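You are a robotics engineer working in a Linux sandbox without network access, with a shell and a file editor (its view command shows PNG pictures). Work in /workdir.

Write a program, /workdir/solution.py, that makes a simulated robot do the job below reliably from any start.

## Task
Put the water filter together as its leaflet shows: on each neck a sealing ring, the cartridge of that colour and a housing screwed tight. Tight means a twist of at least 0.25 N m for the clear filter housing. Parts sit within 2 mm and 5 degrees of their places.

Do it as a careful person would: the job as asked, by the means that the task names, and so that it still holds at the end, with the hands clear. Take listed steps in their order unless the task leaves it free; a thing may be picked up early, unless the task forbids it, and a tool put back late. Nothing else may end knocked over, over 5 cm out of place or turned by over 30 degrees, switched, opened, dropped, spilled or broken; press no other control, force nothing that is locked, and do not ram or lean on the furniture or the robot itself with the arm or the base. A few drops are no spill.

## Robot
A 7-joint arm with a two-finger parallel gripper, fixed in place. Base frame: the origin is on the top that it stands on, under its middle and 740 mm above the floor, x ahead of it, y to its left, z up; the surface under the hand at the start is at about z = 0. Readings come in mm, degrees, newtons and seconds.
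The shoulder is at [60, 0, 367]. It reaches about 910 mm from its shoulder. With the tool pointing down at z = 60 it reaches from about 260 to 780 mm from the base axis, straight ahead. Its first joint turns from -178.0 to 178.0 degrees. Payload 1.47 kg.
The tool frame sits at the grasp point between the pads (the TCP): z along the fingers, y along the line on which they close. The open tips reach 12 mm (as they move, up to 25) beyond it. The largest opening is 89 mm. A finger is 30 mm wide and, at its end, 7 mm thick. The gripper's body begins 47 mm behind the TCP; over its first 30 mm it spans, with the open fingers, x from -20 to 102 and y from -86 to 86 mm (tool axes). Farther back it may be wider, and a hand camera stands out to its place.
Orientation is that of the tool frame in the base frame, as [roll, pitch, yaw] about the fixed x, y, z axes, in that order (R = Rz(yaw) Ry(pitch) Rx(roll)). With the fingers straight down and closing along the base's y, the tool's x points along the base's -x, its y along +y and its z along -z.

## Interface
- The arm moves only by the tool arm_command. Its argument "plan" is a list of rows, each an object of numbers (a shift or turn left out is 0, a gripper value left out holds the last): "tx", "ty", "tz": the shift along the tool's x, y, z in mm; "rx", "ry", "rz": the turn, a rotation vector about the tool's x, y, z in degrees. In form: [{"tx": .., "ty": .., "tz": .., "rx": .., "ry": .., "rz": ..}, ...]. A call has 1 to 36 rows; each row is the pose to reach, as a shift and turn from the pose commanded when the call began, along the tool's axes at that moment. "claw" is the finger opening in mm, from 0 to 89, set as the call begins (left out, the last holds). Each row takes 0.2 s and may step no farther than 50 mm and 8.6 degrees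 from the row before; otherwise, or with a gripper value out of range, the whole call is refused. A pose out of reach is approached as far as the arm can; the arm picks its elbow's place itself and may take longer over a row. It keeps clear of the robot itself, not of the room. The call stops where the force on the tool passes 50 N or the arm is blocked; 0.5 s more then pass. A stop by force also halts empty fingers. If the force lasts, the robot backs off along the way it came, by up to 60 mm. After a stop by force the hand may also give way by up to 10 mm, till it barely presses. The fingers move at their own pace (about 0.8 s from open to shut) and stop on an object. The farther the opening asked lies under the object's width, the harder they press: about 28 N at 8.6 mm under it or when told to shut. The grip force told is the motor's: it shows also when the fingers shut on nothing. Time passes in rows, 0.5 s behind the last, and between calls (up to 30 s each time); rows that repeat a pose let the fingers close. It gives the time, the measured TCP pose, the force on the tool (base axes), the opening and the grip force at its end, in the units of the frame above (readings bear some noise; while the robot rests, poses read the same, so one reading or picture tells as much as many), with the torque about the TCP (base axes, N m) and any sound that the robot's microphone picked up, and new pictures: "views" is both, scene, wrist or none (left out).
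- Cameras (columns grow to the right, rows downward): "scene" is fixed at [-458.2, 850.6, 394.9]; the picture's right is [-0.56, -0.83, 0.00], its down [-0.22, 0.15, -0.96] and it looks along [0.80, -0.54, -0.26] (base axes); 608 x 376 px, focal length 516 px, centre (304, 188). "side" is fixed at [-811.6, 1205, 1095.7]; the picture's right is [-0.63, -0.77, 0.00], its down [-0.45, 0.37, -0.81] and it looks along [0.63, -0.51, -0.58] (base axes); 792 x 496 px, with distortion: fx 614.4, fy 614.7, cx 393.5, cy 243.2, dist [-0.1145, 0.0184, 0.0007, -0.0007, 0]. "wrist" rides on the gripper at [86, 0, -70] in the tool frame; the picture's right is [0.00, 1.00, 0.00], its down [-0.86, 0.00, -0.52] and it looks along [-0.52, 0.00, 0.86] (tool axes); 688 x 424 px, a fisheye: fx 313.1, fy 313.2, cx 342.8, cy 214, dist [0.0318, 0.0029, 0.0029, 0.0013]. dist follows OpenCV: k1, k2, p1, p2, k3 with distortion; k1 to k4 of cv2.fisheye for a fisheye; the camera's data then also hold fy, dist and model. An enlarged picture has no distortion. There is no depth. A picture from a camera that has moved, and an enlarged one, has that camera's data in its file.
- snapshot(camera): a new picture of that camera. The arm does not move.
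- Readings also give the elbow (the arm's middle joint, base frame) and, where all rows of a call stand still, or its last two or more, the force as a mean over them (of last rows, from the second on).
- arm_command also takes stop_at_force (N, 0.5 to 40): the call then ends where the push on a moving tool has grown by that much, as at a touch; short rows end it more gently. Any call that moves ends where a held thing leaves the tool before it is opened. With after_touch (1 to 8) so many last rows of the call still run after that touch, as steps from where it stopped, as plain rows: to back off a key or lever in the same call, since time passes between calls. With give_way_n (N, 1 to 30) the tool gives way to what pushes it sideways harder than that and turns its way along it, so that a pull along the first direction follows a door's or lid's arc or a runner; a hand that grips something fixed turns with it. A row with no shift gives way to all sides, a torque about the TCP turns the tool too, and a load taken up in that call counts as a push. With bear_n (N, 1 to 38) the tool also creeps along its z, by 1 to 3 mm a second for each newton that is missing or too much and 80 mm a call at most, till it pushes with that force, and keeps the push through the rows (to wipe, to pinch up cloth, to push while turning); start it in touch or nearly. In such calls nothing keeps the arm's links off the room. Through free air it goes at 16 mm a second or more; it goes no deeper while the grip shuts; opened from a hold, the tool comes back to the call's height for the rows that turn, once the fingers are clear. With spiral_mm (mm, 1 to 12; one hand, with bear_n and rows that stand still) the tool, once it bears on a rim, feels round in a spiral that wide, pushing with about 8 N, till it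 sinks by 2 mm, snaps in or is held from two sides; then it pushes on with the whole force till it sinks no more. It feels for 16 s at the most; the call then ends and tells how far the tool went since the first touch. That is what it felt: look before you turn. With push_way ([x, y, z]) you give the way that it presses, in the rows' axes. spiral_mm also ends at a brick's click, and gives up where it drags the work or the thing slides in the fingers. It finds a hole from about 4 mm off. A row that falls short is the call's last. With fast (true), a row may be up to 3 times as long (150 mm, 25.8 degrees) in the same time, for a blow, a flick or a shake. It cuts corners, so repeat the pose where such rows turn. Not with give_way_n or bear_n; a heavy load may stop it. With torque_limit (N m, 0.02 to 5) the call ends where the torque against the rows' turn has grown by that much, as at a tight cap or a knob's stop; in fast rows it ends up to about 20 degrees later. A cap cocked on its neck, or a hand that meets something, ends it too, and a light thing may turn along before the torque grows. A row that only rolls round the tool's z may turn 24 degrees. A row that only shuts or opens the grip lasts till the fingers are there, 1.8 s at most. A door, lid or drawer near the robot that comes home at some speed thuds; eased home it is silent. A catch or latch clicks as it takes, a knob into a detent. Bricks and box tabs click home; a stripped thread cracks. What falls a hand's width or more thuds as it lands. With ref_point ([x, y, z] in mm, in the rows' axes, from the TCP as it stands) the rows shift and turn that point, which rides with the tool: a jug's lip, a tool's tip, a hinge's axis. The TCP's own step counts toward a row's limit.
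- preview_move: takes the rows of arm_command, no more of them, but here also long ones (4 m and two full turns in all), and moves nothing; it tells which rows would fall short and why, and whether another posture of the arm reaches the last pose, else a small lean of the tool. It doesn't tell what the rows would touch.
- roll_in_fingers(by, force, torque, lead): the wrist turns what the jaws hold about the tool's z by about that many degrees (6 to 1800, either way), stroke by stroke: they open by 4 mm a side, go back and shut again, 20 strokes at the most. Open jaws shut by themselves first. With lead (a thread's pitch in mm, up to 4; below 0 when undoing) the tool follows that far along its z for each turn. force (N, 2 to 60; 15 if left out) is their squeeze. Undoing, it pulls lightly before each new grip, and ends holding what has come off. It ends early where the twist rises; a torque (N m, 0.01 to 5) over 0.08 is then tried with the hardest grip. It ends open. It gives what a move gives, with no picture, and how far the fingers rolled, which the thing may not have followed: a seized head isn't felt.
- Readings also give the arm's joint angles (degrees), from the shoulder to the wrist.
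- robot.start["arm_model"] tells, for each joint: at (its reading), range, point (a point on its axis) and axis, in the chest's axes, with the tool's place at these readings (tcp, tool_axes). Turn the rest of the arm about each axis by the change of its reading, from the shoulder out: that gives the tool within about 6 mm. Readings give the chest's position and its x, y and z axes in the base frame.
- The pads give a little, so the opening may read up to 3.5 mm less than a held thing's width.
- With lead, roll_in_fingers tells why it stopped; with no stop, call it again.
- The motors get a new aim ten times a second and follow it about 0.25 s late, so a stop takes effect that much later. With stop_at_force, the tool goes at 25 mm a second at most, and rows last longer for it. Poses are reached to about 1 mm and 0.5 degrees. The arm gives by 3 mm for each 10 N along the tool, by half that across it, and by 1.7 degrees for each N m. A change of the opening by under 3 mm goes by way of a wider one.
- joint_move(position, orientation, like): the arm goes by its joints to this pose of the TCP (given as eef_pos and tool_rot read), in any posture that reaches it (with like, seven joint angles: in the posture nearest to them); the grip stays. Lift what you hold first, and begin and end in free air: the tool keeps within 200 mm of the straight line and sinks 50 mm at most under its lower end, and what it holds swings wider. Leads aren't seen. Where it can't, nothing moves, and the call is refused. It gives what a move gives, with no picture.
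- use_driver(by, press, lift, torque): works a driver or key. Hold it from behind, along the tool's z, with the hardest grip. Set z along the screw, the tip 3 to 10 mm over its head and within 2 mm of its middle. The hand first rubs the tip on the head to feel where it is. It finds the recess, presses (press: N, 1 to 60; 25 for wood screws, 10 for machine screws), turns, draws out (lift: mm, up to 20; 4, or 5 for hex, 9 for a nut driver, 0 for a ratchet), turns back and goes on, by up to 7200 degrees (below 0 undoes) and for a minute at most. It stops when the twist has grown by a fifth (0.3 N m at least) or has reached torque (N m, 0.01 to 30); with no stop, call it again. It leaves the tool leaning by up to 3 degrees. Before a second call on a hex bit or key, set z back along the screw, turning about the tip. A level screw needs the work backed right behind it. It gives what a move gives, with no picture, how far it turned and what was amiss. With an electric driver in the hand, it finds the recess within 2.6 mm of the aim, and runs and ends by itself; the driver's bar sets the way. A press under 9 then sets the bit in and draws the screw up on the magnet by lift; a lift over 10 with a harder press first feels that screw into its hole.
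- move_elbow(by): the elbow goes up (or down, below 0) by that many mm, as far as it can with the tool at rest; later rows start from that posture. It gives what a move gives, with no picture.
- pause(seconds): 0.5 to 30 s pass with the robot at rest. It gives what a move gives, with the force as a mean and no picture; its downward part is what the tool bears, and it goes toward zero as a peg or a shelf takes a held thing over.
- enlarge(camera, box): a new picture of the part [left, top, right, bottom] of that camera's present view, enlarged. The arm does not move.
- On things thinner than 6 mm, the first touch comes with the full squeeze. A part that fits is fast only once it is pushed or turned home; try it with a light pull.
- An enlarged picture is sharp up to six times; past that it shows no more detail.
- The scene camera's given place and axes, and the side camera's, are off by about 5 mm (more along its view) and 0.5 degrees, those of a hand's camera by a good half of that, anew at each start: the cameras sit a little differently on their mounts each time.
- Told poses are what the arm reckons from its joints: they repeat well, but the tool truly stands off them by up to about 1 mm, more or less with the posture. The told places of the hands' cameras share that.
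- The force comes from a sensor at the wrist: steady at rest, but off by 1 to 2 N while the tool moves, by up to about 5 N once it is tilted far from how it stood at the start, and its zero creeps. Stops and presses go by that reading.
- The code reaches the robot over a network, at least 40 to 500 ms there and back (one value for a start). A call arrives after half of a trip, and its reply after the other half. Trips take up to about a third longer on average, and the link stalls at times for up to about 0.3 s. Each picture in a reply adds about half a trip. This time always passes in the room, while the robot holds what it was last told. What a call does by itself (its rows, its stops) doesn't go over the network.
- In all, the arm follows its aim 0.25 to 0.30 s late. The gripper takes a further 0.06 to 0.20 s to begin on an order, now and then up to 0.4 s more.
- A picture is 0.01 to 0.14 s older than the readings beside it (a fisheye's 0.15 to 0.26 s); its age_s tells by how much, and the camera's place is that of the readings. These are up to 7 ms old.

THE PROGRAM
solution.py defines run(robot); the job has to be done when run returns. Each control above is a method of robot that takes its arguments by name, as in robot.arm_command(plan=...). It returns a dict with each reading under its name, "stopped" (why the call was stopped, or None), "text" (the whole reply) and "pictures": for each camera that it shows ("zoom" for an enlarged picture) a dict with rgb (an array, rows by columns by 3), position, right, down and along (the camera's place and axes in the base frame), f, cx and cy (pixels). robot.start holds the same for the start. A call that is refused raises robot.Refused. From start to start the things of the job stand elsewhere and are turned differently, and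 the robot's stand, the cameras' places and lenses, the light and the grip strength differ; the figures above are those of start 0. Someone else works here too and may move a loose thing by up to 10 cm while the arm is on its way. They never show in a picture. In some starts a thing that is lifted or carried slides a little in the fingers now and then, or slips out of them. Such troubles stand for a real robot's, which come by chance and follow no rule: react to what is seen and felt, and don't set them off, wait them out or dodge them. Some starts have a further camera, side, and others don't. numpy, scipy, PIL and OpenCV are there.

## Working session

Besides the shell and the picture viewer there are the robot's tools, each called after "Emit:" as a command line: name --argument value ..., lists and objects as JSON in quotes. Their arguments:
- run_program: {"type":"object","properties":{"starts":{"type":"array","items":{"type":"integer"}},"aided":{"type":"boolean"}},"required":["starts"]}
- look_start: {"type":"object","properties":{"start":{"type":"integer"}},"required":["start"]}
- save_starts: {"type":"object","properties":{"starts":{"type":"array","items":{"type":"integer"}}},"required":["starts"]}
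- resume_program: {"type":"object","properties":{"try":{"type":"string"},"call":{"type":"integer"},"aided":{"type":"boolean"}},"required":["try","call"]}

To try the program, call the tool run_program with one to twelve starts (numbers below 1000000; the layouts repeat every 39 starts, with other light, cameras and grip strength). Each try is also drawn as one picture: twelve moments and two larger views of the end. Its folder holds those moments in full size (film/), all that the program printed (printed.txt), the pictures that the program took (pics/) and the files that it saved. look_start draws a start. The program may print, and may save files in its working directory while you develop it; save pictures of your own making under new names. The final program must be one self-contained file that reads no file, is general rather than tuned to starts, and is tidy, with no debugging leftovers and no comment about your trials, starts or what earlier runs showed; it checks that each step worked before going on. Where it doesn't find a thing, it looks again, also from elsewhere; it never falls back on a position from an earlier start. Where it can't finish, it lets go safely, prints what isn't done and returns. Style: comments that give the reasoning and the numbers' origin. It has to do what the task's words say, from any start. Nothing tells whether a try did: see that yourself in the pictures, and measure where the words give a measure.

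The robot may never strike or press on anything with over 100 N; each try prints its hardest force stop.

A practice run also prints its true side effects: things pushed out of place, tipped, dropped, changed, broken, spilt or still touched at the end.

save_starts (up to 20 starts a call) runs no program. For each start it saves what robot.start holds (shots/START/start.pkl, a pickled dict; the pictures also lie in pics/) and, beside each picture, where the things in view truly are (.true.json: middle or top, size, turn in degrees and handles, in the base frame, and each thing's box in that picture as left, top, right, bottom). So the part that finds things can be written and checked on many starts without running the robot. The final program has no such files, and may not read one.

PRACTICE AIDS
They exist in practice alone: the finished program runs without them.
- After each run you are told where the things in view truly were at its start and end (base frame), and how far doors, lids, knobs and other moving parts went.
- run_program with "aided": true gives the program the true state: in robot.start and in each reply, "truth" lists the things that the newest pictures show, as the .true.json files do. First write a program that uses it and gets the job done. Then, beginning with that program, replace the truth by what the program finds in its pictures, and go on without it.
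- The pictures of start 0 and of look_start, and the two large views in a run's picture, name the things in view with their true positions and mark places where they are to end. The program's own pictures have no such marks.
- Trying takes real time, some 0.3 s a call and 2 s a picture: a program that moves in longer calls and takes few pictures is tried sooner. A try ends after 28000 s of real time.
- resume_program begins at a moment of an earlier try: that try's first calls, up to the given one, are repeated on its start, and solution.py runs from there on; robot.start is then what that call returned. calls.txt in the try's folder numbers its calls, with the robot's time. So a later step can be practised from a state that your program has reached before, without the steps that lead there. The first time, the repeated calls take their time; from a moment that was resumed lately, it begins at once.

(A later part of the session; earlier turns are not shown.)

```bash
cd /workdir; cat src/1_common.py src/2_arm.py
```

```text
"""Puts a three-stage water filter together: rings, then cartridges, then housings.

Lengths are in mm and angles in degrees. The sizes below are those of the kit and of
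the robot, measured on close-up pictures and by touch; all places are found by sight.
"""
import itertools
from contextlib import suppress
from functools import cached_property

import cv2
import numpy as np
from scipy.ndimage import map_coordinates
from scipy.optimize import least_squares, minimize
from scipy.spatial.transform import Rotation

UP = np.array([0.0, 0.0, 1.0])

# The green parts board. Its frame has x along it and y away from the robot.
BOARD_HALF = np.array([370.0, 150.0])
BOARD_TOP = 12.0
# Three pairs of rails, which hold the rings off the board: their x, the pairs' spacing, and one rail's box.
RAILS_X, RAILS_APART, RAIL_LOW, RAIL_HIGH = -215.0, 95.0, np.array([-34.0, 7.0, 0.0]), np.array([34.0, 11.0, 20.0])
TABLE_HALF = np.array([620.0, 395.0])

# The filter base. Its frame is under the middle neck, with x toward the tap.
DECK = 40.0
RIM = 56.0
NECK_X = (-85.0, 0.0, 85.0)
NECK_INNER, NECK_OUTER, THREAD_RADIUS = 17.8, 20.0, 20.8
LABEL_Y, LABEL_HALF = -40.0, np.array([20.0, 7.0])
BODY_LOW, BODY_HIGH = np.array([-132.0, -52.0]), np.array([160.0, 40.0])
TAP = np.array([[148.0, 21, 40], [148, 21, 112], [160, 21, 136], [185, 21, 144], [208, 21, 127]])
PITCH = 2.0

# The parts: outer radius and length. A part's axis points up once it is fitted.
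COLOURS = ("white", "black", "orange")
SIZE = {"ring": (27.15, 4.0), "housing": (25.5, 102.0), **{c: (16.0, 80.0) for c in COLOURS}}
# Once fitted, rings and cartridges rest on the deck and housings on their rings.
SEAT = {"ring": DECK, "housing": DECK + 4.0, **{c: DECK for c in COLOURS}}
# The opening that reads in a grip, and the one for coming and going: about 5 mm to spare on each side.
# A ring's curved wall holds the flat pads apart by twice its thickness.
GRIP_WIDTH = {"ring": 11.0, "housing": 48.4, **{c: 31.6 for c in COLOURS}}
CLEAR_WIDTH = {"ring": 24.0, "housing": 62.0, **{c: 44.0 for c in COLOURS}}
# Their outlines in pictures, as radius, low end and high end; rounded edges make them a little short.
RING_EDGE, RING_HOLE = (27.15, -1.45, 1.45), (21.5, -1.45, 1.45)
CARTRIDGE_EDGE = (15.85, -39.4, 39.4)
COLLAR, COLLAR_BORE = (26.9, -50.3, -32.5), (21.5, -50.3, -31.2)
TUBE_WALL, BUTTON = (21.5, -26.0, 37.0), (7.85, 47.75, 50.4)

# The leaflet is an A3 card leaning back on a foot.
LEAFLET_HALF, LEAFLET_RUN, LEAFLET_HEIGHT, LEAFLET_DEPTH = 210.0, 130.0, 265.0, 195.0

# The robot's first axis, the plate that it stands on, that plate's round foot and the camera mast.
AXIS = np.array([60.0, 0.0, 0.0])
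PLATE_LOW, PLATE_HIGH, FOOT_RADIUS = np.array([-139.0, -131.0, 66.0]), np.array([139.0, 210.0, 101.0]), 123.0
MAST = np.array([-96.0, 178.0, 0.0])


class Trouble(Exception):
    """A step did not work; the caller looks again and retries."""


def name_of(kind):
    return kind + " cartridge" if kind in COLOURS else kind


def unit(v):
    v = np.asarray(v, float)
    return v / (np.linalg.norm(v, axis=-1, keepdims=True) + 1e-12)


def turn(rotation_vector):
    return cv2.Rodrigues(np.radians(np.asarray(rotation_vector, float)))[0]


def turn_of(matrix):
    return Rotation.from_matrix(matrix).as_rotvec(degrees=True)


def swing(a, b):
    """The smallest rotation that takes the direction a to the direction b."""
    normal = np.cross(a, b)
    return turn(unit(normal) * np.degrees(np.arctan2(np.linalg.norm(normal), a @ b)))


def angle_between(a, b):
    return float(np.degrees(np.arccos(np.clip(unit(a) @ unit(b), -1, 1))))


def wrap(angle):
    return (angle + 180.0) % 360.0 - 180.0


def heading(angle):
    return np.array([np.cos(np.radians(angle)), np.sin(np.radians(angle)), 0.0])


def bearing(v):
    return float(np.degrees(np.arctan2(v[1], v[0])))


def flat_distance(a, b):
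    return float(np.hypot(a[0] - b[0], a[1] - b[1]))


def circle(count):
    angles = np.linspace(0, 2 * np.pi, count, endpoint=False)
    return np.c_[np.cos(angles), np.sin(angles), np.zeros(count)]


def grid(*axes):
    return np.stack(np.meshgrid(*axes, indexing="ij"), -1).reshape(-1, len(axes)).astype(float)


class Pose:
    """A place and an orientation; calling it takes local points to the outer frame."""

    def __init__(self, p=(0, 0, 0), rot=None):
        self.p = np.array(p, float)
        self.rot = np.eye(3) if rot is None else np.array(rot, float)

    @classmethod
    def flat(cls, x, y, yaw):
        return cls((x, y, 0), turn(UP * yaw))

    @classmethod
    def along(cls, p, axis):
        axis = unit(axis)
        return cls(p, swing(UP, axis) if axis[2] > -0.999 else np.diag([1.0, -1.0, -1.0]))

    @classmethod
    def read(cls, reply):
        return cls(reply["eef_pos"], Rotation.from_euler("xyz", reply["tool_rot"], degrees=True).as_matrix())

    def __call__(self, points):
        return np.asarray(points, float) @ self.rot.T + self.p

    def __matmul__(self, other):
        return Pose(self(other.p), self.rot @ other.rot)

    def local(self, points):
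        return (np.asarray(points, float) - self.p) @ self.rot

    def inverse(self):
        return Pose(-self.p @ self.rot, self.rot.T)

    def shifted(self, by):
        return Pose(self.p + by, self.rot)

    @property
    def z(self):
        return self.rot[:, 2]

    @property
    def yaw(self):
        return bearing(self.rot[:, 0])


class Part:
    """A ring, a housing or a cartridge (named by its colour); the pose is at its middle."""

    def __init__(self, kind, pose, size=None):
        self.kind, self.pose = kind, pose
        self.radius, self.length = size or SIZE[kind]

    def moved(self, by):
        return Part(self.kind, by @ self.pose)

    @property
    def tilt(self):
        return angle_between(self.pose.z, UP)

    def end(self, sign):
        return self.pose((0, 0, sign * self.length / 2))

    def outline_points(self):
        rim = circle(16) * self.radius
        return self.pose(np.vstack([rim + UP * z for z in np.linspace(-1, 1, 5) * self.length / 2]))


# ---------------------------------------------------------------- the arm

# The wrist lies this far behind the TCP.
WRIST = 247.0


def tip_depth(opening):
    """How far the fingertips reach past the TCP: they swing on links 55 mm long."""
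    return np.sqrt(55.0 ** 2 - (opening / 2 - 9.0) ** 2) - 29.9


def finger_balls(opening):
    """The fingers and their links as balls (x, y, z, radius) in the tool frame."""
    tip, half = tip_depth(opening), opening / 2
    balls = [(x, half + 3.5, up, 3.5) for x in (-11.5, -4, 4, 11.5) for up in (3.5, 11, 19, 27, 35)]
    balls += [(x, half + 8, up, 4.5) for x in (-6, 6) for up in (11, 20, 29)]
    balls += [(x, half + out, up, 9) for x in (-7, 7) for out, up in ((11, 44), (19, 53), (26, 62))]
    # The outer link has a knee. It swings about a pin 35 mm off the middle and 91 mm behind the TCP.
    sin, cos = (half - 9.0) / 55, (tip + 29.9) / 55
    balls += [(x, 35 + out * cos + down * sin, tip + 91 + out * sin - down * cos, 9) for x in (-7, 7) for out, down in ((15, 50), (10, 28))]
    return np.array([(x, side * y, tip - up, r) for side in (-1, 1) for x, y, up, r in balls])


# The gripper's body, its cable box, the flange, and the camera on its strut.
PALM_BALLS = np.array(
    [(x, y, -57, 10) for x in (-12, 0, 12) for y in (-38, -19, 0, 19, 38)]
    + [(x, y, z, 22) for x in (-15, 15) for y in (-28, 0, 28) for z in (-80, -105, -130)]
    + [(-40, 0, z, 20) for z in (-98, -120)] + [(0, 0, -168, 52)]
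    + [(91, 0, -79, 21), (70, 0, -98, 9), (55, 0, -110, 9)], float)


def hand_balls(opening):
    return np.vstack([finger_balls(opening), PALM_BALLS])


def placed(balls, pose):
    return np.c_[pose(balls[:, :3]), balls[:, 3]]


def tool_down(side, lean=0.0):
    """Fingers down, the camera toward the bearing `side`; lean swings the fingers that way."""
    return turn(UP * side) @ np.diag([1.0, -1.0, -1.0]) @ turn((0, lean, 0))


def lean_and_twist(pose):
    """Splits an orientation into a lean and the camera's bearing from straight outward.

    The last joint reads about minus that twist, so it must not be taken through 180.
    """
    lean = swing(-UP, pose.z)
    return turn_of(lean), wrap(bearing(lean.T @ pose.rot[:, 0]) - bearing(pose.p - AXIS))


def divide(start, goal, count):
    """At least `count` poses along a straight line, the start left out."""
    rotation, count = turn_of(start.rot.T @ goal.rot), max(1, int(np.ceil(count)))
    return [Pose(start.p + (goal.p - start.p) * s, start.rot @ turn(rotation * s)) for s in np.arange(1, count + 1) / count]


def straight(start, goal, step):
    """The same with steps of `step` mm and 7.5 degrees at most; a row may turn 8.6."""
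    return divide(start, goal, max(np.linalg.norm(goal.p - start.p) / step, np.linalg.norm(turn_of(start.rot.T @ goal.rot)) / 7.5))


def sweep(start, goal, step, bulge=0.0):
    """Poses from start to goal that bend round the robot's column, by `bulge` more, and spare the last joint."""
    ends = [pose.p - AXIS for pose in (start, goal)]
    nearest = min(np.hypot(*ends[0][:2]), np.hypot(*ends[1][:2]), 330.0)
    (lean0, twist0), (lean1, twist1) = lean_and_twist(start), lean_and_twist(goal)

    def at(s):
        p = ends[0] + (ends[1] - ends[0]) * s
        p[:2] *= max(1.0, (nearest + bulge * np.sin(np.pi * s)) / np.hypot(*p[:2]))
        return Pose(p + AXIS, turn(lean0 + (lean1 - lean0) * s) @ tool_down(bearing(p) + twist0 + (twist1 - twist0) * s))

    shares = np.linspace(0, 1, 41)
    poses = [at(s) for s in shares]
    rows = np.cumsum([0] + [max(np.linalg.norm(b.p - a.p) / step, np.linalg.norm(turn_of(a.rot.T @ b.rot)) / 7.5, 1e-6)
                            for a, b in zip(poses, poses[1:])])
    count = int(np.ceil(rows[-1]))
    return [at(s) for s in np.interp(np.arange(1, count + 1) / count * rows[-1], rows, shares)]


def shoulder_joints(rot):
    """The angles about z, y and z that make up a rotation; of the two answers, that with the last one nearer to 0."""
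    angles = np.degrees(np.arctan2([rot[1, 2], np.hypot(*rot[:2, 2]), rot[2, 1]], [rot[0, 2], rot[2, 2], -rot[2, 0]]))
    return angles if abs(angles[2]) <= 90 else wrap(angles * (1, -1, 1) + (180, 0, 180))


def wrist_joints(rot, hinge):
    """The same for the wrist, where the direction of the middle joint's axis, `hinge`, picks the answer."""
    first = bearing(hinge) - 90
    rest = turn(-UP * first) @ rot
    return wrap(np.r_[first, np.degrees(np.arctan2([rest[0, 2], rest[1, 0]], [rest[2, 2], rest[1, 1]]))])


class Kinematics:
    """The arm's joints, to tell beforehand what is in reach and where the links would be."""

    def __init__(self, start):
        model = start["arm_model"]
        chest = Pose(start["chest position"], np.transpose(start["chest axes"]))
        self.at = np.array(model["at"], float)
        self.limits = np.array(model["range"], float)
        self.points = chest(model["point"])
        self.axes = unit(np.array(model["axis"]) @ chest.rot.T)
        self.tool = Pose.read(start)
        self.stretched = self.chain(np.zeros(7))

    def chain(self, joints):
        rot, shift, points, axes = np.eye(3), np.zeros(3), [], []
        for point, axis, angle in zip(self.points, self.axes, joints - self.at):
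            points.append(rot @ point + shift)
            axes.append(rot @ axis)
            rot = rot @ turn(axis * angle)
            shift = points[-1] - rot @ point
        return np.array(points), np.array(axes), Pose(shift, rot) @ self.tool

    def jacobian(self, joints):
        """The tool's pose and how it moves with each joint; a turn of one radian counts like a shift of 200 mm."""
        points, axes, tool = self.chain(joints)
        return tool, np.hstack([np.cross(axes, tool.p - points), axes * 200]).T

    def leverage(self, joints):
        """The tool's way for one radian of the joints, in its worst direction. Near 0, small steps make the joints fly."""
        return np.linalg.svd(self.jacobian(joints)[1], compute_uv=False)[-1]

    def solve(self, pose, joints):
        """The least change of the joints that reaches the pose, as the arm itself picks it; else None."""
        for _ in range(14):
            joints = np.clip(joints, self.limits[:, 0] + 3, self.limits[:, 1] - 3)
            tool, jacobian = self.jacobian(joints)
            error = np.r_[pose.p - tool.p, cv2.Rodrigues(pose.rot @ tool.rot.T)[0].ravel() * 200]
            if np.linalg.norm(error) < 0.5:
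                return joints
            change = np.degrees(jacobian.T @ np.linalg.solve(jacobian @ jacobian.T + 30 * np.eye(6), error))
            joints = joints + change * min(1.0, 25.0 / np.abs(change).max())
        return None

    def postures(self, pose):
        """All kinds of joints that reach a pose with the elbow high, within the joints' ranges or not.

        The wrist stands 76 mm to one side of the tool's axis. Mostly that is the robot's side,
        but places near the robot are only reached with the wrist swung round, and the elbow with it.
        """
        points, _, tool = self.stretched
        links = np.array([points[3] - points[1], points[5] - points[3]])
        lengths = np.linalg.norm(links, axis=1)
        centre = pose((0, 0, -WRIST)) - points[1]
        sideways = unit(np.cross(pose.z, heading(bearing(centre))))
        around = wrap(np.arange(0, 360, 2.0))
        offset = circle(len(around))[:, :2] @ [np.cross(sideways, pose.z), sideways]
        wrist, hinge = centre - 76 * offset, np.cross(offset, pose.z)
        # Shoulder, elbow and wrist make a triangle, which swivels till the forearm is square to the wrist's hinge.
        span, line = np.linalg.norm(wrist, axis=1, keepdims=True), unit(wrist)
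        with np.errstate(invalid="ignore", divide="ignore"):
            corners = np.arccos((lengths ** 2 + span ** 2 - lengths[::-1] ** 2) / (2 * lengths * span))
            slopes = np.arccos(line[:, 2:]) + corners * (-1, 1) - np.arctan2(links[:, 0], links[:, 2])
            forearm = unit(wrist * (1, 1, 0)) * np.sin(slopes[:, 1:]) + UP * np.cos(slopes[:, 1:])
            fixed = line * (forearm * line).sum(1, keepdims=True)
            a, b, c = ((vector * hinge).sum(1, keepdims=True) for vector in (forearm - fixed, np.cross(line, forearm), fixed))
            swivels = wrap(np.degrees(np.arctan2(b, a) + np.arccos(-c / np.hypot(a, b)) * (-1, 1)))
        taken = []
        for i, swivel in sorted(((i, swivels[i, k]) for i, k in np.argwhere(np.abs(swivels) < 70)), key=lambda item: abs(item[1])):
            if all(max(abs(around[i] - other), abs(swivel - swivelled)) > 12 for other, swivelled in taken):
                taken.append((around[i], swivel))
                upper, fore = np.degrees(slopes[i])
                upper_arm, lower_arm = (turn(line[i] * swivel) @ turn(UP * bearing(line[i])) @ turn((0, slope, 0)) for slope in (upper, fore))
                yield np.r_[shoulder_joints(upper_arm), fore - upper, wrist_joints(lower_arm.T @ pose.rot @ tool.rot.T, hinge[i] @ lower_arm)]

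    def track(self, path, joints):
        """The joints at the start and along the path; None if the arm would fall short."""
        found = [joints]
        for pose in path:
            found.append(self.solve(pose, found[-1]))
            if found[-1] is None:
                return None
        return found

    def link_balls(self, joints):
        """The wrist, the forearm, which runs back along the fifth axis, the elbow with its motor on the right, and the upper arm's end."""
        points, axes, tool = self.chain(joints)
        wrist = [np.r_[tool((0, 0, -z)), 50] for z in (205, 245)]
        forearm = [np.r_[points[5] - axes[4] * back, 65] for back in range(0, 301, 60)]
        return np.array(wrist + forearm + [np.r_[points[3], 58], np.r_[points[3] - axes[3] * 55, 52], np.r_[points[2], 45]])


class Arm:
    """Sends poses of the base frame to the robot and keeps the latest readings."""

    def __init__(self, robot):
        self.robot = robot
        self.kinematics = Kinematics(robot.start)
        self.reply = robot.start
        self.aim = Pose.read(robot.start)
        # The part in the fingers, with its pose in the tool frame.
        self.held = None

    @property
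    def pose(self):
        return Pose.read(self.reply)

    @property
    def joints(self):
        return np.array(self.reply["joint angles"], float)

    @property
    def opening(self):
        return self.reply["gripper_width"]

    def rows(self, poses):
        rows, last = [], np.zeros(3)
        for pose in poses:
            rotation = turn_of(self.aim.rot.T @ pose.rot)
            # Past half a turn the vector flips; the long way round keeps the rows continuous.
            other = rotation - 360 * unit(rotation)
            last = other if np.linalg.norm(other - last) < np.linalg.norm(rotation - last) else rotation
            values = np.r_[self.aim.local(pose.p), last]
            rows.append(dict(zip(("tx", "ty", "tz", "rx", "ry", "rz"), map(float, values))))
        return rows

    def can_follow(self, poses):
        picked = [poses[i] for i in sorted(set(np.linspace(0, len(poses) - 1, 36).round().astype(int)))]
        try:
            return "fall short" not in self.robot.preview_move(plan=self.rows(picked))["text"]
        except self.robot.Refused:
            return False

    def take_reply(self, reply):
        """Notes a reply; the fingers close further as soon as a held part has left them."""
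        self.reply = reply
        if self.held is not None and self.opening < GRIP_WIDTH[self.held.kind] - 7:
            name, self.held = name_of(self.held.kind), None
            self.rejoin()
            raise Trouble("the %s slipped out of the fingers" % name)

    def send(self, poses, **options):
        """Follows the poses; returns why it stopped early, or None."""
        for first in range(0, len(poses), 36):
            chunk = poses[first:first + 36]
            reply = self.robot.arm_command(plan=self.rows(chunk), **options)
            self.aim = Pose.read(reply) if reply["stopped"] else chunk[-1]
            self.take_reply(reply)
            if reply["stopped"]:
                return reply["stopped"]
        return None

    def follow(self, poses):
        """Follows the poses through free air and comes to rest, so that pictures are sharp."""
        stopped = self.send(poses + poses[-1:])
        miss, twist = self.pose.p - self.aim.p, turn_of(self.aim.rot.T @ self.pose.rot)
        # The joints stick within about 1 mm of their aim. More than that is a true offset; of less, a third is taken for one.
        share = 1.0 if np.linalg.norm(miss) > 2 or np.linalg.norm(twist) > 1.5 else 0.33
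        self.aim = Pose(self.aim.p + miss * share, self.aim.rot @ turn(twist * share))
        if stopped or np.linalg.norm(miss) > 10:
            raise Trouble("the arm did not arrive: %s" % (stopped or "it fell short"))

    def go(self, goal, step=30.0):
        self.follow(straight(self.aim, goal, step))

    def go_by_joints(self, pose, joints):
        orientation = Rotation.from_matrix(pose.rot).as_euler("xyz", degrees=True)
        reply = self.robot.joint_move(position=pose.p.tolist(), orientation=orientation.tolist(), like=joints.tolist())
        self.aim = Pose.read(reply)
        self.take_reply(reply)
        if reply["stopped"]:
            raise Trouble("the arm did not arrive: " + reply["stopped"])

    def feel(self, goal, force):
        """Goes toward a pose in a guarded move, the last 10 mm at 7 mm a second; True if something pushed back."""
        way = goal.p - self.aim.p
        near = goal.shifted(-unit(way) * min(10.0, np.linalg.norm(way)))
        return self.send(straight(self.aim, near, 4.5) + straight(near, goal, 1.4) + [goal], stop_at_force=force) is not None

    def push_down(self, force, **options):
        self.send([self.aim] * 10, bear_n=force, push_way=(-UP @ self.aim.rot).tolist(), **options)

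    def claw(self, opening):
        self.held = None
        self.send([self.aim], claw=float(opening))

    def open_to(self, opening):
        if abs(self.opening - opening) > 1.5:
            self.claw(opening)

    def rejoin(self):
        """Takes the measured pose for the aim: friction and pushing make the two drift apart."""
        self.aim = self.pose
```

```bash
cd /workdir; cat src/3_room.py src/7_pilot.py
```

```text
# ---------------------------------------------------------------- room to move

def box_distance(points, low, high):
    outside = np.maximum(low - points, points - high)
    return np.linalg.norm(np.maximum(outside, 0), axis=-1) + np.minimum(outside.max(-1), 0)


def cylinder_distance(points, radius, low, high):
    outside = np.stack([np.hypot(points[:, 0], points[:, 1]) - radius,
                        np.maximum(low - points[:, 2], points[:, 2] - high)], -1)
    return np.linalg.norm(np.maximum(outside, 0), axis=-1) + np.minimum(outside.max(-1), 0)


def segment_distance(points, a, b):
    share = np.clip((points - a) @ (b - a) / ((b - a) @ (b - a)), 0, 1)
    return np.linalg.norm(points - a - share[:, None] * (b - a), axis=-1)


def part_distance(points, part):
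    return cylinder_distance(part.pose.local(points), part.radius, -part.length / 2, part.length / 2)


class Room:
    """What is known to stand around: the board, the base, the leaflet and the parts."""

    def __init__(self):
        self.board = self.base = self.leaflet = self.napkin = None
        self.loose = []
        self.stacks = [[] for _ in NECK_X]
        # Till things have been found, anything under this height may be in the way.
        self.unknown_height = LEAFLET_HEIGHT

    def neck(self, index, z=0.0):
        return self.base((NECK_X[index], 0, z))

    def seated(self, kind, index):
        return Part(kind, Pose(self.neck(index, SEAT[kind] + SIZE[kind][1] / 2)))

    def necks(self):
        """The necks as parts, for telling what they hide."""
        return [Part("neck", Pose(self.neck(index, (DECK + RIM) / 2)), (NECK_OUTER - 1, RIM - DECK - 2)) for index in range(3)]

    def parts(self, but=None):
        fitted = [self.seated(kind, index) for index, stack in enumerate(self.stacks) for kind in stack]
        return [part for part in self.loose if part is not but] + fitted

    def floor(self, points):
        """The height of the table, the board or the base's deck under the points."""
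        points = np.atleast_2d(points)
        height = np.where((np.abs(self.board.local(points)[:, :2]) < BOARD_HALF).all(1), BOARD_TOP, 0.0)
        if self.base is not None:
            inside = self.base.local(points)[:, :2]
            height[((inside > BODY_LOW) & (inside < BODY_HIGH)).all(1)] = DECK
        return height

    def support_distance(self, points):
        """The distance from what parts rest on: the table, the board, its rails and the base with its necks."""
        on_board = self.board.local(points)
        x, y, z = on_board.T
        by_rail = np.c_[x - RAILS_X, np.minimum(np.abs(y), np.abs(np.abs(y) - RAILS_APART)), z]
        found = [z, box_distance(on_board, np.r_[-BOARD_HALF, -50], np.r_[BOARD_HALF, BOARD_TOP]),
                 box_distance(by_rail, RAIL_LOW, RAIL_HIGH)]
        if self.base is not None:
            on_base = self.base.local(points)
            found.append(box_distance(on_base, np.r_[BODY_LOW, 0], np.r_[BODY_HIGH, DECK]))
            found += [cylinder_distance(on_base - (x, 0, 0), THREAD_RADIUS, 0, RIM) for x in NECK_X]
        return np.min(found, 0)

    def fixture_distance(self, points, stand=True):
        """The distance from the walls, the shelf, the mast, the robot's stand, the napkin, the tap and the leaflet."""
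        on_board = self.board.local(points)
        found = [TABLE_HALF[1] - on_board[:, 1], TABLE_HALF[0] - on_board[:, 0],
                 np.maximum(80 - on_board[:, 1], 735 - points[:, 2]), points[:, 2] - self.unknown_height,
                 cylinder_distance(points - MAST, 27, 100, 1200)]
        if stand:
            found += [box_distance(points, PLATE_LOW, PLATE_HIGH), cylinder_distance(points, FOOT_RADIUS, 0, 70),
                      cylinder_distance(points - AXIS, 70, 100, 400)]
        if self.napkin is not None:
            found.append(cylinder_distance(points - self.napkin[0], self.napkin[1], 0, 30))
        if self.base is not None:
            on_base = self.base.local(points)
            found += [segment_distance(on_base, a, b) - 5 for a, b in zip(TAP, TAP[1:])]
        if self.leaflet is not None:
            x, y, z = self.leaflet.local(points).T
            face = (z * LEAFLET_RUN - y * LEAFLET_HEIGHT) / np.hypot(LEAFLET_RUN, LEAFLET_HEIGHT)
            gaps = np.stack([np.abs(x) - LEAFLET_HALF, np.max([face, y - LEAFLET_DEPTH, z - LEAFLET_HEIGHT], 0)], -1)
            found.append(np.linalg.norm(np.maximum(gaps, 0), axis=-1) + np.minimum(gaps.max(-1), 0))
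        return np.min(found, 0)

    def clearance(self, balls, but=None, over_support=0.0, stand=True):
        """The narrowest gap between the balls and the room, leaving out the part `but`.

        The supports' heights are known much better than the rest, so the caller may credit
        the gap to them with `over_support`.
        """
        points = balls[:, :3]
        found = [self.fixture_distance(points, stand), self.support_distance(points) + over_support]
        found += [part_distance(points, part) for part in self.parts(but)]
        return float((np.min(found, 0) - balls[:, 3]).min())


# ---------------------------------------------------------------- getting about

CAMERA = np.array([86.0, 0.0, -70.0])
# Things are looked at 22 degrees off the tool's z: near the picture's middle, above the fingers.
SIGHT = np.array([-np.sin(np.radians(22)), 0.0, np.cos(np.radians(22))])
# The TCP stays under this height, so that the wrist passes under the shelf.
CEILING = 400.0
# No loose part stands taller than a housing on the board.
OVER_PARTS = 115.0
# Where work is done, the joints keep within these ranges: well off their stops, and the upper arm not turned over.
USUAL_LOW, USUAL_HIGH = np.array([-165, -80, -115, 20, -165, -80, -162]), np.array([165, 100, 115, 172, 165, 150, 162])
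# The joints fly at a leverage of about 12; twice that is asked for on the way, and more where things are touched.
LEVERAGE_ON_WAY, LEVERAGE_AT_WORK = 22.0, 30.0
# Rows leave the posture to the arm; it may end this much more strained than the best one, which is 80 degrees of twist.
SLACK = 8.0
# joint_move's search may miss a clear way, and find it to a posture that is a degree or two off.
NUDGES = np.vstack([np.zeros(7), np.random.default_rng(0).uniform(-2, 2, (5, 7))])


def raised(pose, height):
    """The pose lifted to a height, and drawn inward if the arm (700 mm to the wrist) needs that."""
    if height <= pose.p[2]:
        return pose
    pose = pose.shifted(UP * (height - pose.p[2]))
    wrist = pose((0, 0, -WRIST)) - AXIS
    excess = np.hypot(*wrist[:2]) - np.sqrt(700.0 ** 2 - (wrist[2] - 367) ** 2)
    return pose.shifted(-heading(bearing(wrist)) * excess) if excess > 0 else pose


def cramped(pose):
    """A cost for places so near the robot that the arm has to fold up."""
    return 0.1 * max(0.0, 300 - flat_distance(pose((0, 0, -WRIST)), AXIS))


def hops(corners, step):
    """Joints along straight lines through the corners, the first left out. In hops this short the arm keeps to those lines."""
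    return [joints for a, b in zip(corners, corners[1:]) for joints in np.linspace(a, b, int(np.abs(b - a).max() // step) + 2)[1:]]


def detours(start, goal):
    """Ways of the joints round one corner, where the upper arm is about upright; the shortest first."""
    random = np.random.default_rng(0).uniform(size=(80, 7))
    low, high = np.minimum(start, goal) - (40, 0, 20, 0, 0, 0, 0), np.maximum(start, goal) + (40, 0, 20, 0, 0, 20, 0)
    low[[1, 3]], high[[1, 3]] = (-45, 115), (15, 160)
    corners = np.clip(low + (high - low) * random, USUAL_LOW, USUAL_HIGH)
    return sorted(([start, corner, goal] for corner in corners), key=lambda way: np.linalg.norm(np.diff(way, axis=0), axis=1).sum())


class Pilot(Arm):
    """The arm with its knowledge of the room: plans clear ways and takes pictures."""

    def __init__(self, robot):
        super().__init__(robot)
        self.room = Room()
        self.mount, self.gain = Pose(), np.ones(3)
        self.camera = Pose.read(robot.start).inverse() @ View(robot.start["pictures"]["wrist"]).told
        self.lens = robot.start["pictures"]["wrist"]
        # Postures to which the arm could not be brought.
        self.refused = []

    def gap(self, pose):
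        """The room for the hand and the part in it."""
        balls = hand_balls(self.opening)
        if self.held is not None:
            points = self.held.outline_points()
            balls = np.vstack([balls, np.c_[points, np.zeros(len(points))]])
        return self.room.clearance(placed(balls, pose))

    def link_gap(self, joints):
        return self.room.clearance(self.kinematics.link_balls(joints), stand=False)

    def can_pass(self, track):
        """Whether the arm may pass through these joints; it may always leave the place where it is."""
        leverage = min(LEVERAGE_ON_WAY, 0.8 * self.kinematics.leverage(self.joints))
        margin = min(5.0, self.link_gap(self.joints) - 5)
        return track is not None and all(self.kinematics.leverage(joints) > leverage and self.link_gap(joints) > margin for joints in track)

    def at_ease(self, track):
        return track is not None and all((USUAL_LOW < joints).all() and (joints < USUAL_HIGH).all()
                                         and self.kinematics.leverage(joints) > LEVERAGE_AT_WORK
                                         and self.link_gap(joints) > 10 for joints in track)

    def can_work(self, joints, goal, work):
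        """Whether the arm, with these joints at the goal, follows the path `work` at ease and can rise again."""
        track = self.kinematics.track
        return (self.at_ease([joints]) and self.at_ease(track(work, joints))
                and self.can_pass(track(straight(goal, raised(goal, min(goal.p[2] + 80, 260)), 20.0), joints)))

    def strain(self, joints):
        """A cost for postures that are twisted, folded up, weak, far from the present one, or lean toward the mast's side."""
        change, elbow = np.abs(joints - self.joints), self.kinematics.chain(joints)[0][3]
        return (0.1 * np.abs(joints[[1, 2, 4]]).sum() + 2 * max(0.0, joints[3] - 164) - min(45.0, self.kinematics.leverage(joints))
                + 0.03 * change.max() + 0.06 * change[4:6].sum() + (0.08 * max(0.0, elbow[1] - 40) if joints[1] < 0 else 0.0))

    def postures(self, goal, work):
        """The joints that suit the work at a goal, the best first."""
        usual = [joints for joints in self.kinematics.postures(goal) if (USUAL_LOW < joints).all() and (joints < USUAL_HIGH).all()]
        return (joints for joints in sorted(usual, key=self.strain) if self.can_work(joints, goal, work))

    def crossings(self, goal, spacing):
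        """Ever higher pairs of poses, over the hand and over the goal, with clear ways up and down."""
        # A part is carried low, so that it would not fall far; the empty hand passes over
        # everything, since things may have been moved.
        lowest = max(OVER_PARTS + 35 if self.held is None else 0.0, min(self.aim.p[2], goal.p[2]))
        ends = [(pose, min(6.0, self.gap(pose) - 2)) for pose in (self.aim, goal)]
        for height in np.arange(lowest, max(lowest, CEILING) + 1, spacing):
            if all(self.gap(pose) >= margin for end, margin in ends for pose in straight(end, raised(end, height), 15.0)):
                yield raised(self.aim, height), raised(goal, height)

    def try_rows(self, path):
        """Follows a path if the joints can pass along it. Where they have far to go, the rows are made shorter."""
        track = self.kinematics.track(path, self.joints)
        if track is None:
            return False
        changes = np.abs(np.diff(track, axis=0)).max(1)
        path = [pose for a, b, change in zip([self.aim] + path, path, changes) for pose in divide(a, b, change / 12)]
        if not (self.can_pass(self.kinematics.track(path, self.joints)) and self.can_follow(path)):
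            return False
        self.follow(path)
        return True

    def fly(self, goal, work, strain=np.inf):
        """Goes up, across and down to the goal, if the posture that this leads to suits the work there."""
        step = 45.0 if self.held is None else 25.0
        paths = (straight(self.aim, first, step) + sweep(first, last, step, bulge) + straight(last, goal, step)
                 for first, last in self.crossings(goal, 15.0) for bulge in (0.0, 150.0)
                 if all(self.gap(pose) > 12 for pose in [first] + sweep(first, last, 20.0, bulge)))
        for path in itertools.islice(paths, 4):
            track = self.kinematics.track(path, self.joints)
            if track is not None and self.strain(track[-1]) < strain and self.can_work(track[-1], goal, work) and self.try_rows(path):
                return True
        return False

    def rise(self, pose, joints, top):
        """The pose and the joints as far on the way from `pose` to `top` as the arm may pass."""
        for higher in straight(pose, top, 20.0):
            following = self.kinematics.track([higher], joints)
            if not self.can_pass(following):
                break
            pose, joints = higher, following[-1]
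        return pose, joints

    def clear_between(self, corners, gap):
        """Whether hand and links have room along straight lines of the joints, and the hand does not dip."""
        kinematics = self.kinematics
        first, last = (kinematics.chain(joints)[2] for joints in (corners[0], corners[-1]))
        gap, link_gap = min(gap, self.gap(first) - 2), min(5.0, self.link_gap(corners[0]) - 5)
        floor = min(first.p[2], last.p[2], OVER_PARTS + 60) - 25
        # A few widely spread samples first, to give up early.
        samples = hops(corners, 4.0)
        passing = ((joints, kinematics.chain(joints)[2]) for start in (4, 0, 2, 6, 1, 5, 3, 7) for joints in samples[start::8])
        return all(pose.p[2] > floor and self.gap(pose) > gap and self.link_gap(joints) > link_gap for joints, pose in passing)

    def joint_route(self, goal, posture, roundabout):
        """A clear way to a chosen posture at the goal: a pose to rise to, and joints to pass through from there; or None."""
        for tops in self.crossings(goal, 80.0 if roundabout else 40.0):
            (first, up), (last, down) = self.rise(self.aim, self.joints, tops[0]), self.rise(goal, posture, tops[1])
            for corners in detours(up, down) if roundabout else [[up, down]]:
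                stops = hops(corners, 45.0)
                if (all(np.abs(joints - other)[:6].max() > 15 for joints in stops for other in self.refused)
                        and (self.held is None or last.p[2] > goal.p[2] + 20) and self.clear_between(corners, 18.0)):
                    return first, stops
        return None

    def hop(self, joints):
        """Goes a short way to a posture by the joints or, failing that, by rows that take the hand the same way."""
        kinematics = self.kinematics
        for aim in joints + NUDGES:
            if self.clear_between([self.joints, aim], 8.0):
                with suppress(self.robot.Refused):
                    self.go_by_joints(kinematics.chain(aim)[2], aim)
                    return True
        poses = [self.aim] + [kinematics.chain(between)[2] for between in hops([self.joints, joints], 4.0)]
        path = [pose for a, b in zip(poses, poses[1:]) for pose in straight(a, b, 30.0)]
        return all(self.gap(pose) > 8 for pose in path) and self.try_rows(path)

    def fly_by_joints(self, goal, work, posture, roundabout):
        """Like `fly`, but across by the joints, so as to arrive in a chosen posture."""
        route = self.joint_route(goal, posture, roundabout)
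        if route is None:
            return False
        self.go(route[0], 25.0)
        for joints in route[1]:
            if not self.hop(joints):
                self.refused.append(joints)
                return self.fly(goal, work)
        down = straight(self.aim, goal, 25.0)
        return self.can_pass(self.kinematics.track(down + work, self.joints)) and self.try_rows(down)

    def travel(self, goals, work=lambda goal: [], choice=4):
        """Goes to one of the first few goals that have a clear way and from which the path `work(goal)` can be followed.

        Gives that goal, or None.
        """
        options = ((goal, list(itertools.islice(self.postures(goal, work(goal)), 3))) for goal in goals)
        options = (option for option in options if option[1])
        for _ in range(3):
            tried = []
            for goal, postures in itertools.islice(options, choice):
                if self.fly(goal, work(goal), self.strain(postures[0]) + SLACK):
                    return goal
                tried.append((goal, postures))
            ends = sorted(((goal, joints) for goal, postures in tried for joints in postures), key=lambda end: self.strain(end[1]))
            # Postures of one kind tend to be blocked alike, so no more than two of a kind are tried.
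            ends = [end for rank, end in enumerate(ends) if sum(np.abs(end[1] - other)[:6].max() < 25 for _, other in ends[:rank]) < 2]
            for (goal, joints), roundabout in itertools.product(ends[:6], (False, True)):
                if self.fly_by_joints(goal, work(goal), joints, roundabout):
                    return goal
            for goal, _ in tried:
                if self.fly(goal, work(goal)):
                    return goal
        return None

    def viewpoints(self, target, distance, side, leans):
        """Tool poses that show the target, those with the camera nearest to the bearing `side` first."""
        outward = bearing(target - AXIS)
        choices = []
        for twist, (rank, lean) in itertools.product(range(-150, 151, 15), enumerate(leans)):
            rot = tool_down(outward + twist, lean)
            pose = Pose(target - rot @ (CAMERA + SIGHT * distance), rot)
            choices.append((abs(wrap(outward + twist - side)) + 25 * rank + 8 * cramped(pose), pose))
        return (pose for _, pose in sorted(choices, key=lambda item: item[0]) if pose.p[2] < CEILING and self.gap(pose) > 15)

    def face(self, target, distance, side, leans=(0, 15, -15, 30, -30, 45)):
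        """Brings the camera to a distance from the target; False if it can't get there."""
        return self.travel(self.viewpoints(target, distance, side, leans)) is not None

    def wrist_view(self, picture):
        view = View(picture, self.pose, self.opening)
        view.correct(self.mount)
        view.gain = self.gain
        return view

    def snapshot(self):
        return self.wrist_view(self.robot.snapshot(camera="wrist")["pictures"]["wrist"])

    def close_up(self, points, margin=12.0):
        """An enlarged picture of the points with a margin in mm round them."""
        whole = View(self.lens)
        whole.pose = self.pose @ self.mount @ self.camera
        pixels = whole.pixels(points)
        spare = margin * whole.focal[0] / np.linalg.norm(points - whole.pose.p, axis=1).min()
        low = np.clip(pixels.min(0) - spare, 0, whole.size - 40)
        high = np.clip(pixels.max(0) + spare, low + 40, whole.size)
        box = [int(value) for value in np.r_[low, high]]
        return self.wrist_view(self.robot.enlarge(camera="wrist", box=box)["pictures"]["zoom"])
```

```bash
cd /workdir; cat src/8_hand.py
```

```text
# ---------------------------------------------------------------- taking up and putting down

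# The hand comes and goes along its fingers, from this far back; the tips are then clear of the part.
STAND_OFF = 50.0
# A ring squashes when gripped across, so its wall is pinched, this far from its middle.
RING_GRIP = 21.3
# Of an outline that truly is where it is fitted, 0.8 and more lies on edges.
GOOD_FIT = 0.6


def grip_across(part, angle, roll, along, beyond):
    """The tool's pose for a grip across a cartridge or housing.

    The hand stands `angle` off the part's upper end and is rolled about its axis; the tips
    reach `beyond` the axis, at `along` from the part's middle.
    """
    axis = part.pose.z
    toward = UP if abs(axis[2]) < 0.7 else AXIS - part.pose.p
    side = turn(axis * roll) @ unit(toward - axis * (toward @ axis)) * (-1 if angle < 0 else 1)
    cos, sin, _ = heading(angle)
    back, x = cos * axis + sin * side, sin * axis - cos * side
    place = part.pose((0, 0, along)) + back * (tip_depth(GRIP_WIDTH[part.kind]) - beyond)
    return Pose(place, np.c_[x, np.cross(x, back), -back])


def plunge(pose, depth=STAND_OFF):
    """The path from a pose onward along its fingers."""
    return straight(pose, pose.shifted(pose.z * depth), 10.0)


def angle_in_hand(held):
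    return float(np.degrees(np.arctan2(held.pose.z[0], -held.pose.z[2])))


class Hand(Pilot):
    """Measures loose parts, takes them up, stands them upright and sets them down."""

    def examine(self, part):
        """Measures a part on two close-ups from different sides, and finds out which end is its upper one."""
        for _ in range(2):
            if part.kind in COLOURS and abs(part.pose.z[2]) < 0.7:
                # A lying cartridge is seen from both ends, as flat as may be, to see its bore.
                sides, leans = bearing(part.pose.z) + np.array([0, 180]), (-20, -5, 10, 25, 40)
            else:
                sides, leans = bearing(part.pose.p - AXIS) + np.array([-50, 50]), (0, 15, -15, 30, -30, 45)
            sides = sorted(sides, key=lambda side: abs(wrap(side - self.pose.yaw)))
            views = [self.close_up(part.outline_points(), 25.0) for side in sides if self.face(part.pose.p, 210, side, leans)]
            if not views:
                raise Trouble("the camera can't get to the %s" % name_of(part.kind))
            seen, quality = measure_part(views, part, self.room.parts(part), self.room)
            shift = np.linalg.norm(seen.pose.p - part.pose.p)
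            if quality < GOOD_FIT and shift < 15:
                break
            part.pose = seen.pose
            if shift < 15:
                if upside_down(views, part):
                    part.pose = Pose.along(part.pose.p, -part.pose.z)
                return
        raise Trouble("the %s is not where it was seen" % name_of(part.kind))

    def twist_change(self, pose):
        return abs(lean_and_twist(pose)[1] - lean_and_twist(self.pose)[1])

    def hand_gap(self, pose, part, over_support=5.0):
        """The hand's least gap to other things on its way into a grip; supports may come `over_support` nearer."""
        opened, shut = hand_balls(CLEAR_WIDTH[part.kind]), hand_balls(GRIP_WIDTH[part.kind])
        balls = [placed(shut, pose)] + [placed(opened, pose.shifted(-pose.z * back)) for back in (0, STAND_OFF / 2, STAND_OFF)]
        return self.room.clearance(np.vstack(balls), but=part, over_support=over_support)

    def ring_grips(self, ring):
        """Grips on a ring's wall, the tips level with its underside; best where they land on both rails."""
        found = []
        for axis, side, hand in itertools.product([ring.pose.z, UP] if ring.tilt > 5 else [UP], range(0, 360, 15), (-90, 90)):
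            outward = swing(UP, ring.pose.z) @ heading(side)
            place = ring.end(-1) + outward * RING_GRIP + axis * tip_depth(CLEAR_WIDTH["ring"])
            pose = Pose(place, swing(UP, axis) @ tool_down(side + hand))
            gap = self.hand_gap(pose, ring)
            if gap > 0:
                off_rails = abs(outward @ self.room.board.rot[:, 1])
                found.append((10 * max(0.0, 4 - gap) + 10 * off_rails + 0.02 * self.twist_change(pose) + cramped(pose), pose))
        return [pose for _, pose in sorted(found, key=lambda item: item[0])]

    def straight_grips(self, part):
        """Grips from above with the part's axis along the fingers, as it is needed on a neck."""
        if part.kind == "ring":
            return self.ring_grips(part)
        if part.tilt > 35:
            return []
        # The pads lie on a cartridge's top 33 mm, and on a housing's tube just under its dome.
        along = part.length / 2 - (21.0 if part.kind == "housing" else 17.0)
        gaps = {roll: self.hand_gap(grip_across(part, 0, roll, along, 16.0), part) for roll in range(0, 360, 15)}
        grips = {roll: grip_across(part, 0, roll, along, 16.0) for roll, gap in gaps.items() if gap > 6.5}
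        return [grips[roll] for roll in sorted(grips, key=lambda r: 0.05 * self.twist_change(grips[r]) - min(gaps[r], 20))]

    def slanted_grips(self, part, margin):
        """Grips for a part that lies, stands on its head or is far out; they keep `margin` from other things.

        Up to 70 degrees off its upper end it can be stood up at once, with the hand leaning
        that much; from the other grips it is first laid down nearer by and the right way round.
        """
        if part.kind == "ring":
            return
        choices = []
        for size, sign, roll in itertools.product((15, 25, 35, 45, 55, 65, 78, 90, 105, 120, 135, 145), (-1, 1), range(0, 360, 10)):
            pose = grip_across(part, sign * size, roll, 0.0, 0.0)
            lean, later = angle_between(pose.z, -UP), size if size < 70 else abs(size - 90)
            # Where the middle is hemmed in or out of reach, an end will do.
            shares = (0.18, 0.0, 0.38) if size < 70 else (0.0, -0.15, -0.36, 0.36)
            if lean < 60:
                cost = max(lean, later) + 60 * abs(pose.rot[2, 1]) + 200 * (size > 70)
                choices += [(cost + 12 * rank, sign * size, roll, share) for rank, share in enumerate(shares)]
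        for _, angle, roll, share in sorted(choices):
            for beyond in (14.0, 10.0, 7.0, 5.0):
                pose = grip_across(part, angle, roll, share * part.length, beyond)
                palm, radii = pose(PALM_BALLS[:, :3]), PALM_BALLS[:, 3]
                # When the part is stood up, the hand must not reach down to the table.
                stands = abs(angle) > 70 or ((palm - part.end(-1)) @ part.pose.z - radii).min() > 8
                if stands and (part_distance(palm, part) - radii).min() > 4 and self.hand_gap(pose, part, margin - 1.5) > margin:
                    yield pose
                    break

    def take(self, part, grips):
        """Takes a part by the first grip that the arm can get to; False if there is none."""
        kind = part.kind
        self.open_to(CLEAR_WIDTH[kind])
        above = self.travel((grip.shifted(-grip.z * STAND_OFF) for grip in grips), plunge)
        if above is None:
            return False
        # One last look: the part may have been moved meanwhile.
        seen, quality = fit_part([self.close_up(part.outline_points())], part, self.room.parts(part), (3, 3, 0.3, 0.3, 0.3, 1))
        if quality < GOOD_FIT - 0.1:
            raise Trouble("the %s is no longer where it was" % name_of(kind))
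        above, part.pose = above.shifted(seen.pose.p - part.pose.p), seen.pose
        self.go(above)
        # A ring is only 4 mm high, so the tips feel for what it lies on.
        grip = above.shifted(above.z * (STAND_OFF + (1.0 if kind == "ring" else 0.0)))
        if self.feel(grip, 3.0 if kind == "ring" else 5.0):
            if np.linalg.norm(grip.p - self.pose.p) > 4.0:
                raise Trouble("the fingers met something on the way to the %s" % name_of(kind))
            self.go(self.aim.shifted(-grip.z * 0.3))
        self.claw(0.0)
        if abs(self.opening - GRIP_WIDTH[kind]) > 4.0:
            self.claw(CLEAR_WIDTH[kind])
            raise Trouble("the fingers missed the %s" % name_of(kind))
        self.room.loose.remove(part)
        self.held = part.moved(self.pose.inverse())
        # Closing has drawn the part between the pads and laid it flat against them.
        x, y, z = self.held.pose.p
        middle = (0.0, np.sign(y) * RING_GRIP, tip_depth(GRIP_WIDTH[kind]) - 2) if kind == "ring" else (x, 0.0, z)
        self.held.pose = Pose.along(middle, self.held.pose.z * (1, 0, 1))
        # A part that is caught on a neck would take the loose base along, so it is tried with a light pull.
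        if self.room.floor(part.pose.p)[0] == DECK and self.feel(self.aim.shifted(UP * 12), 8.0):
            self.go(grip)
            self.release()
            raise Trouble("the %s is caught on the base" % name_of(kind))
        return True

    def fetch(self, part):
        """Takes a measured part from above; one that can't be taken so is first stood up on a free spot."""
        for _ in range(4):
            if self.take(part, self.straight_grips(part)):
                return
            if not any(self.take(part, self.slanted_grips(part, margin)) for margin in (6.5, 2.0)):
                raise Trouble("there is no way to grip the %s" % name_of(part.kind))
            part = self.set_down()
            self.examine(part)
        raise Trouble("the %s won't stand upright" % name_of(part.kind))

    def measure_held(self, view):
        """Finds the held part in a close-up. It can slide along the pads and turn between them, little else."""
        tool = self.pose
        expected = self.held.moved(tool)
        best = expected, 0.0
        for slide, angle in itertools.product((0, 8, -8, 16), (0, 10, -10, 20, -20)):
            start = self.held.moved(tool @ Pose((0, 0, slide)) @ Pose(UP * 10, turn((0, angle, 0))) @ Pose(-UP * 10))
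            best = max(best, fit_part([view], start, (), (4, 0.5, 4, 1, 6, 1), tool.rot), key=lambda fit: fit[1])
            if best[1] > 0.75:
                break
        if best[1] < GOOD_FIT - 0.1:
            raise Trouble("the %s has shifted in the fingers" % name_of(self.held.kind))
        self.held = best[0].moved(tool.inverse())

    def carrying(self, middle, axis, rot):
        """The tool's pose, turned little from `rot`, that gives the held part this middle and axis."""
        rot = swing(rot @ self.held.pose.z, axis) @ rot
        return Pose(middle - rot @ self.held.pose.p, rot)

    def free_spots(self):
        """Even places with room for the hand all round, in easy reach; the nearest first."""
        room = self.room
        spots = table_points(room.board, 20.0, [0.0])
        spots[:, 2] = room.floor(spots)
        reach = np.hypot(*(spots - AXIS)[:, :2].T)
        keep = (reach > 350) & (reach < 560) & (spots[:, 2] < DECK)
        keep &= (np.abs(room.board.local(spots)[:, :2]) < TABLE_HALF - 130).all(1)
        for around in np.vstack([circle(12) * 30, circle(20) * 55]):
            keep &= (room.floor(spots + around) == spots[:, 2]) & (room.support_distance(spots + around + UP * 15) > 14)
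        gaps = np.min([room.fixture_distance(spots + UP * 40)] + [part_distance(spots + UP * 40, part) for part in room.parts()], 0)
        costs = np.linalg.norm(spots - self.pose.p, axis=1) + 5 * np.maximum(0, 110 - gaps)
        picked = []
        for spot in spots[keep & (gaps > 60)][np.argsort(costs[keep & (gaps > 60)])]:
            if all(flat_distance(spot, other) > 50 for other in picked):
                picked.append(spot)
        return picked

    def hovering(self, spot, upright, rot):
        """The tool's pose, turned little from `rot`, that holds the part upright or lying, 20 mm over a spot."""
        height, axis = (self.held.length / 2, UP) if upright else (self.held.radius, unit(rot @ self.held.pose.z * (1, 1, 0)))
        return self.carrying(spot + UP * (height + 20), axis, rot)

    def can_stand_up(self, part):
        """Whether the hand could take a lying part from its upper end's side, so as to stand it up."""
        grips = (grip_across(part, angle, 0, 0.18 * part.length, 7.0) for angle in (45, -45, 55))
        return any(self.hand_gap(grip, part) > 6.5 and self.room.fixture_distance(grip(PALM_BALLS[:, :3])).min() > 60
                   and next(self.postures(grip, plunge(grip, -STAND_OFF)), None) is not None for grip in grips)

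    def setting_poses(self, upright):
        angle = angle_in_hand(self.held)
        lean = angle if upright else angle - np.copysign(90, angle)
        hand = hand_balls(CLEAR_WIDTH[self.held.kind])
        for spot in self.free_spots():
            poses = [self.hovering(spot, upright, tool_down(side, lean)) for side in range(0, 360, 15)]
            # The fingers had best point away from the robot, now or in the grip that is to stand the part up.
            inward = heading(bearing(AXIS - spot))
            poses.sort(key=lambda pose: 0.005 * self.twist_change(pose) + (pose.z if upright else -pose.rot @ self.held.pose.z) @ inward)
            for pose in poses[:16]:
                landed = pose.shifted(-UP * 20)
                if (self.room.clearance(placed(hand, landed), over_support=17.0) > 15
                        and (upright or self.can_stand_up(self.held.moved(landed)))):
                    yield pose

    def set_down(self):
        """Sets the held part on a free spot, upright if its grip allows, and gives it back as a loose part."""
        def work(pose):
            return [pose.shifted(-UP * 20)] + plunge(pose.shifted(-UP * 20), -STAND_OFF)

        size = abs(angle_in_hand(self.held))
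        for upright in [True] * (size < 72) + [False] * (size > 30):
            above = self.travel(self.setting_poses(upright), work)
            if above is not None:
                middle = above(self.held.pose.p)
                self.measure_held(self.close_up(self.held.moved(self.pose).outline_points(), 20.0))
                self.go(self.hovering(np.r_[middle[:2], self.room.floor(middle)], upright, self.aim.rot), 15.0)
                return self.put_down()
        raise Trouble("there is no free spot for the %s" % name_of(self.held.kind))

    def put_down(self):
        """Lowers the held part till it touches, lets go and draws back."""
        points = self.held.moved(self.pose).outline_points()
        self.feel(self.aim.shifted(-UP * ((points[:, 2] - self.room.floor(points)).min() + 5)), 3.0)
        return self.release()

    def release(self):
        part = self.held.moved(self.pose)
        self.claw(CLEAR_WIDTH[part.kind])
        self.room.loose.append(part)
        self.withdraw()
        return part

    def withdraw(self):
        """Draws the hand back along its fingers, which must not be shut on anything."""
        self.rejoin()
        if self.reply["grasp_force"] > 2 and self.opening > 3:
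            self.claw(min(89.0, self.opening + 14))
        self.follow(plunge(self.aim, -STAND_OFF))

    def let_go(self):
        """After a trouble: sets down what the hand holds, on a free spot or else right there, and draws back."""
        for way in (self.set_down, self.put_down):
            if self.held is not None:
                with suppress(Trouble, self.robot.Refused):
                    way()
                    return
        if self.aim.p[2] < CEILING - STAND_OFF:
            with suppress(Trouble, self.robot.Refused):
                self.withdraw()
```

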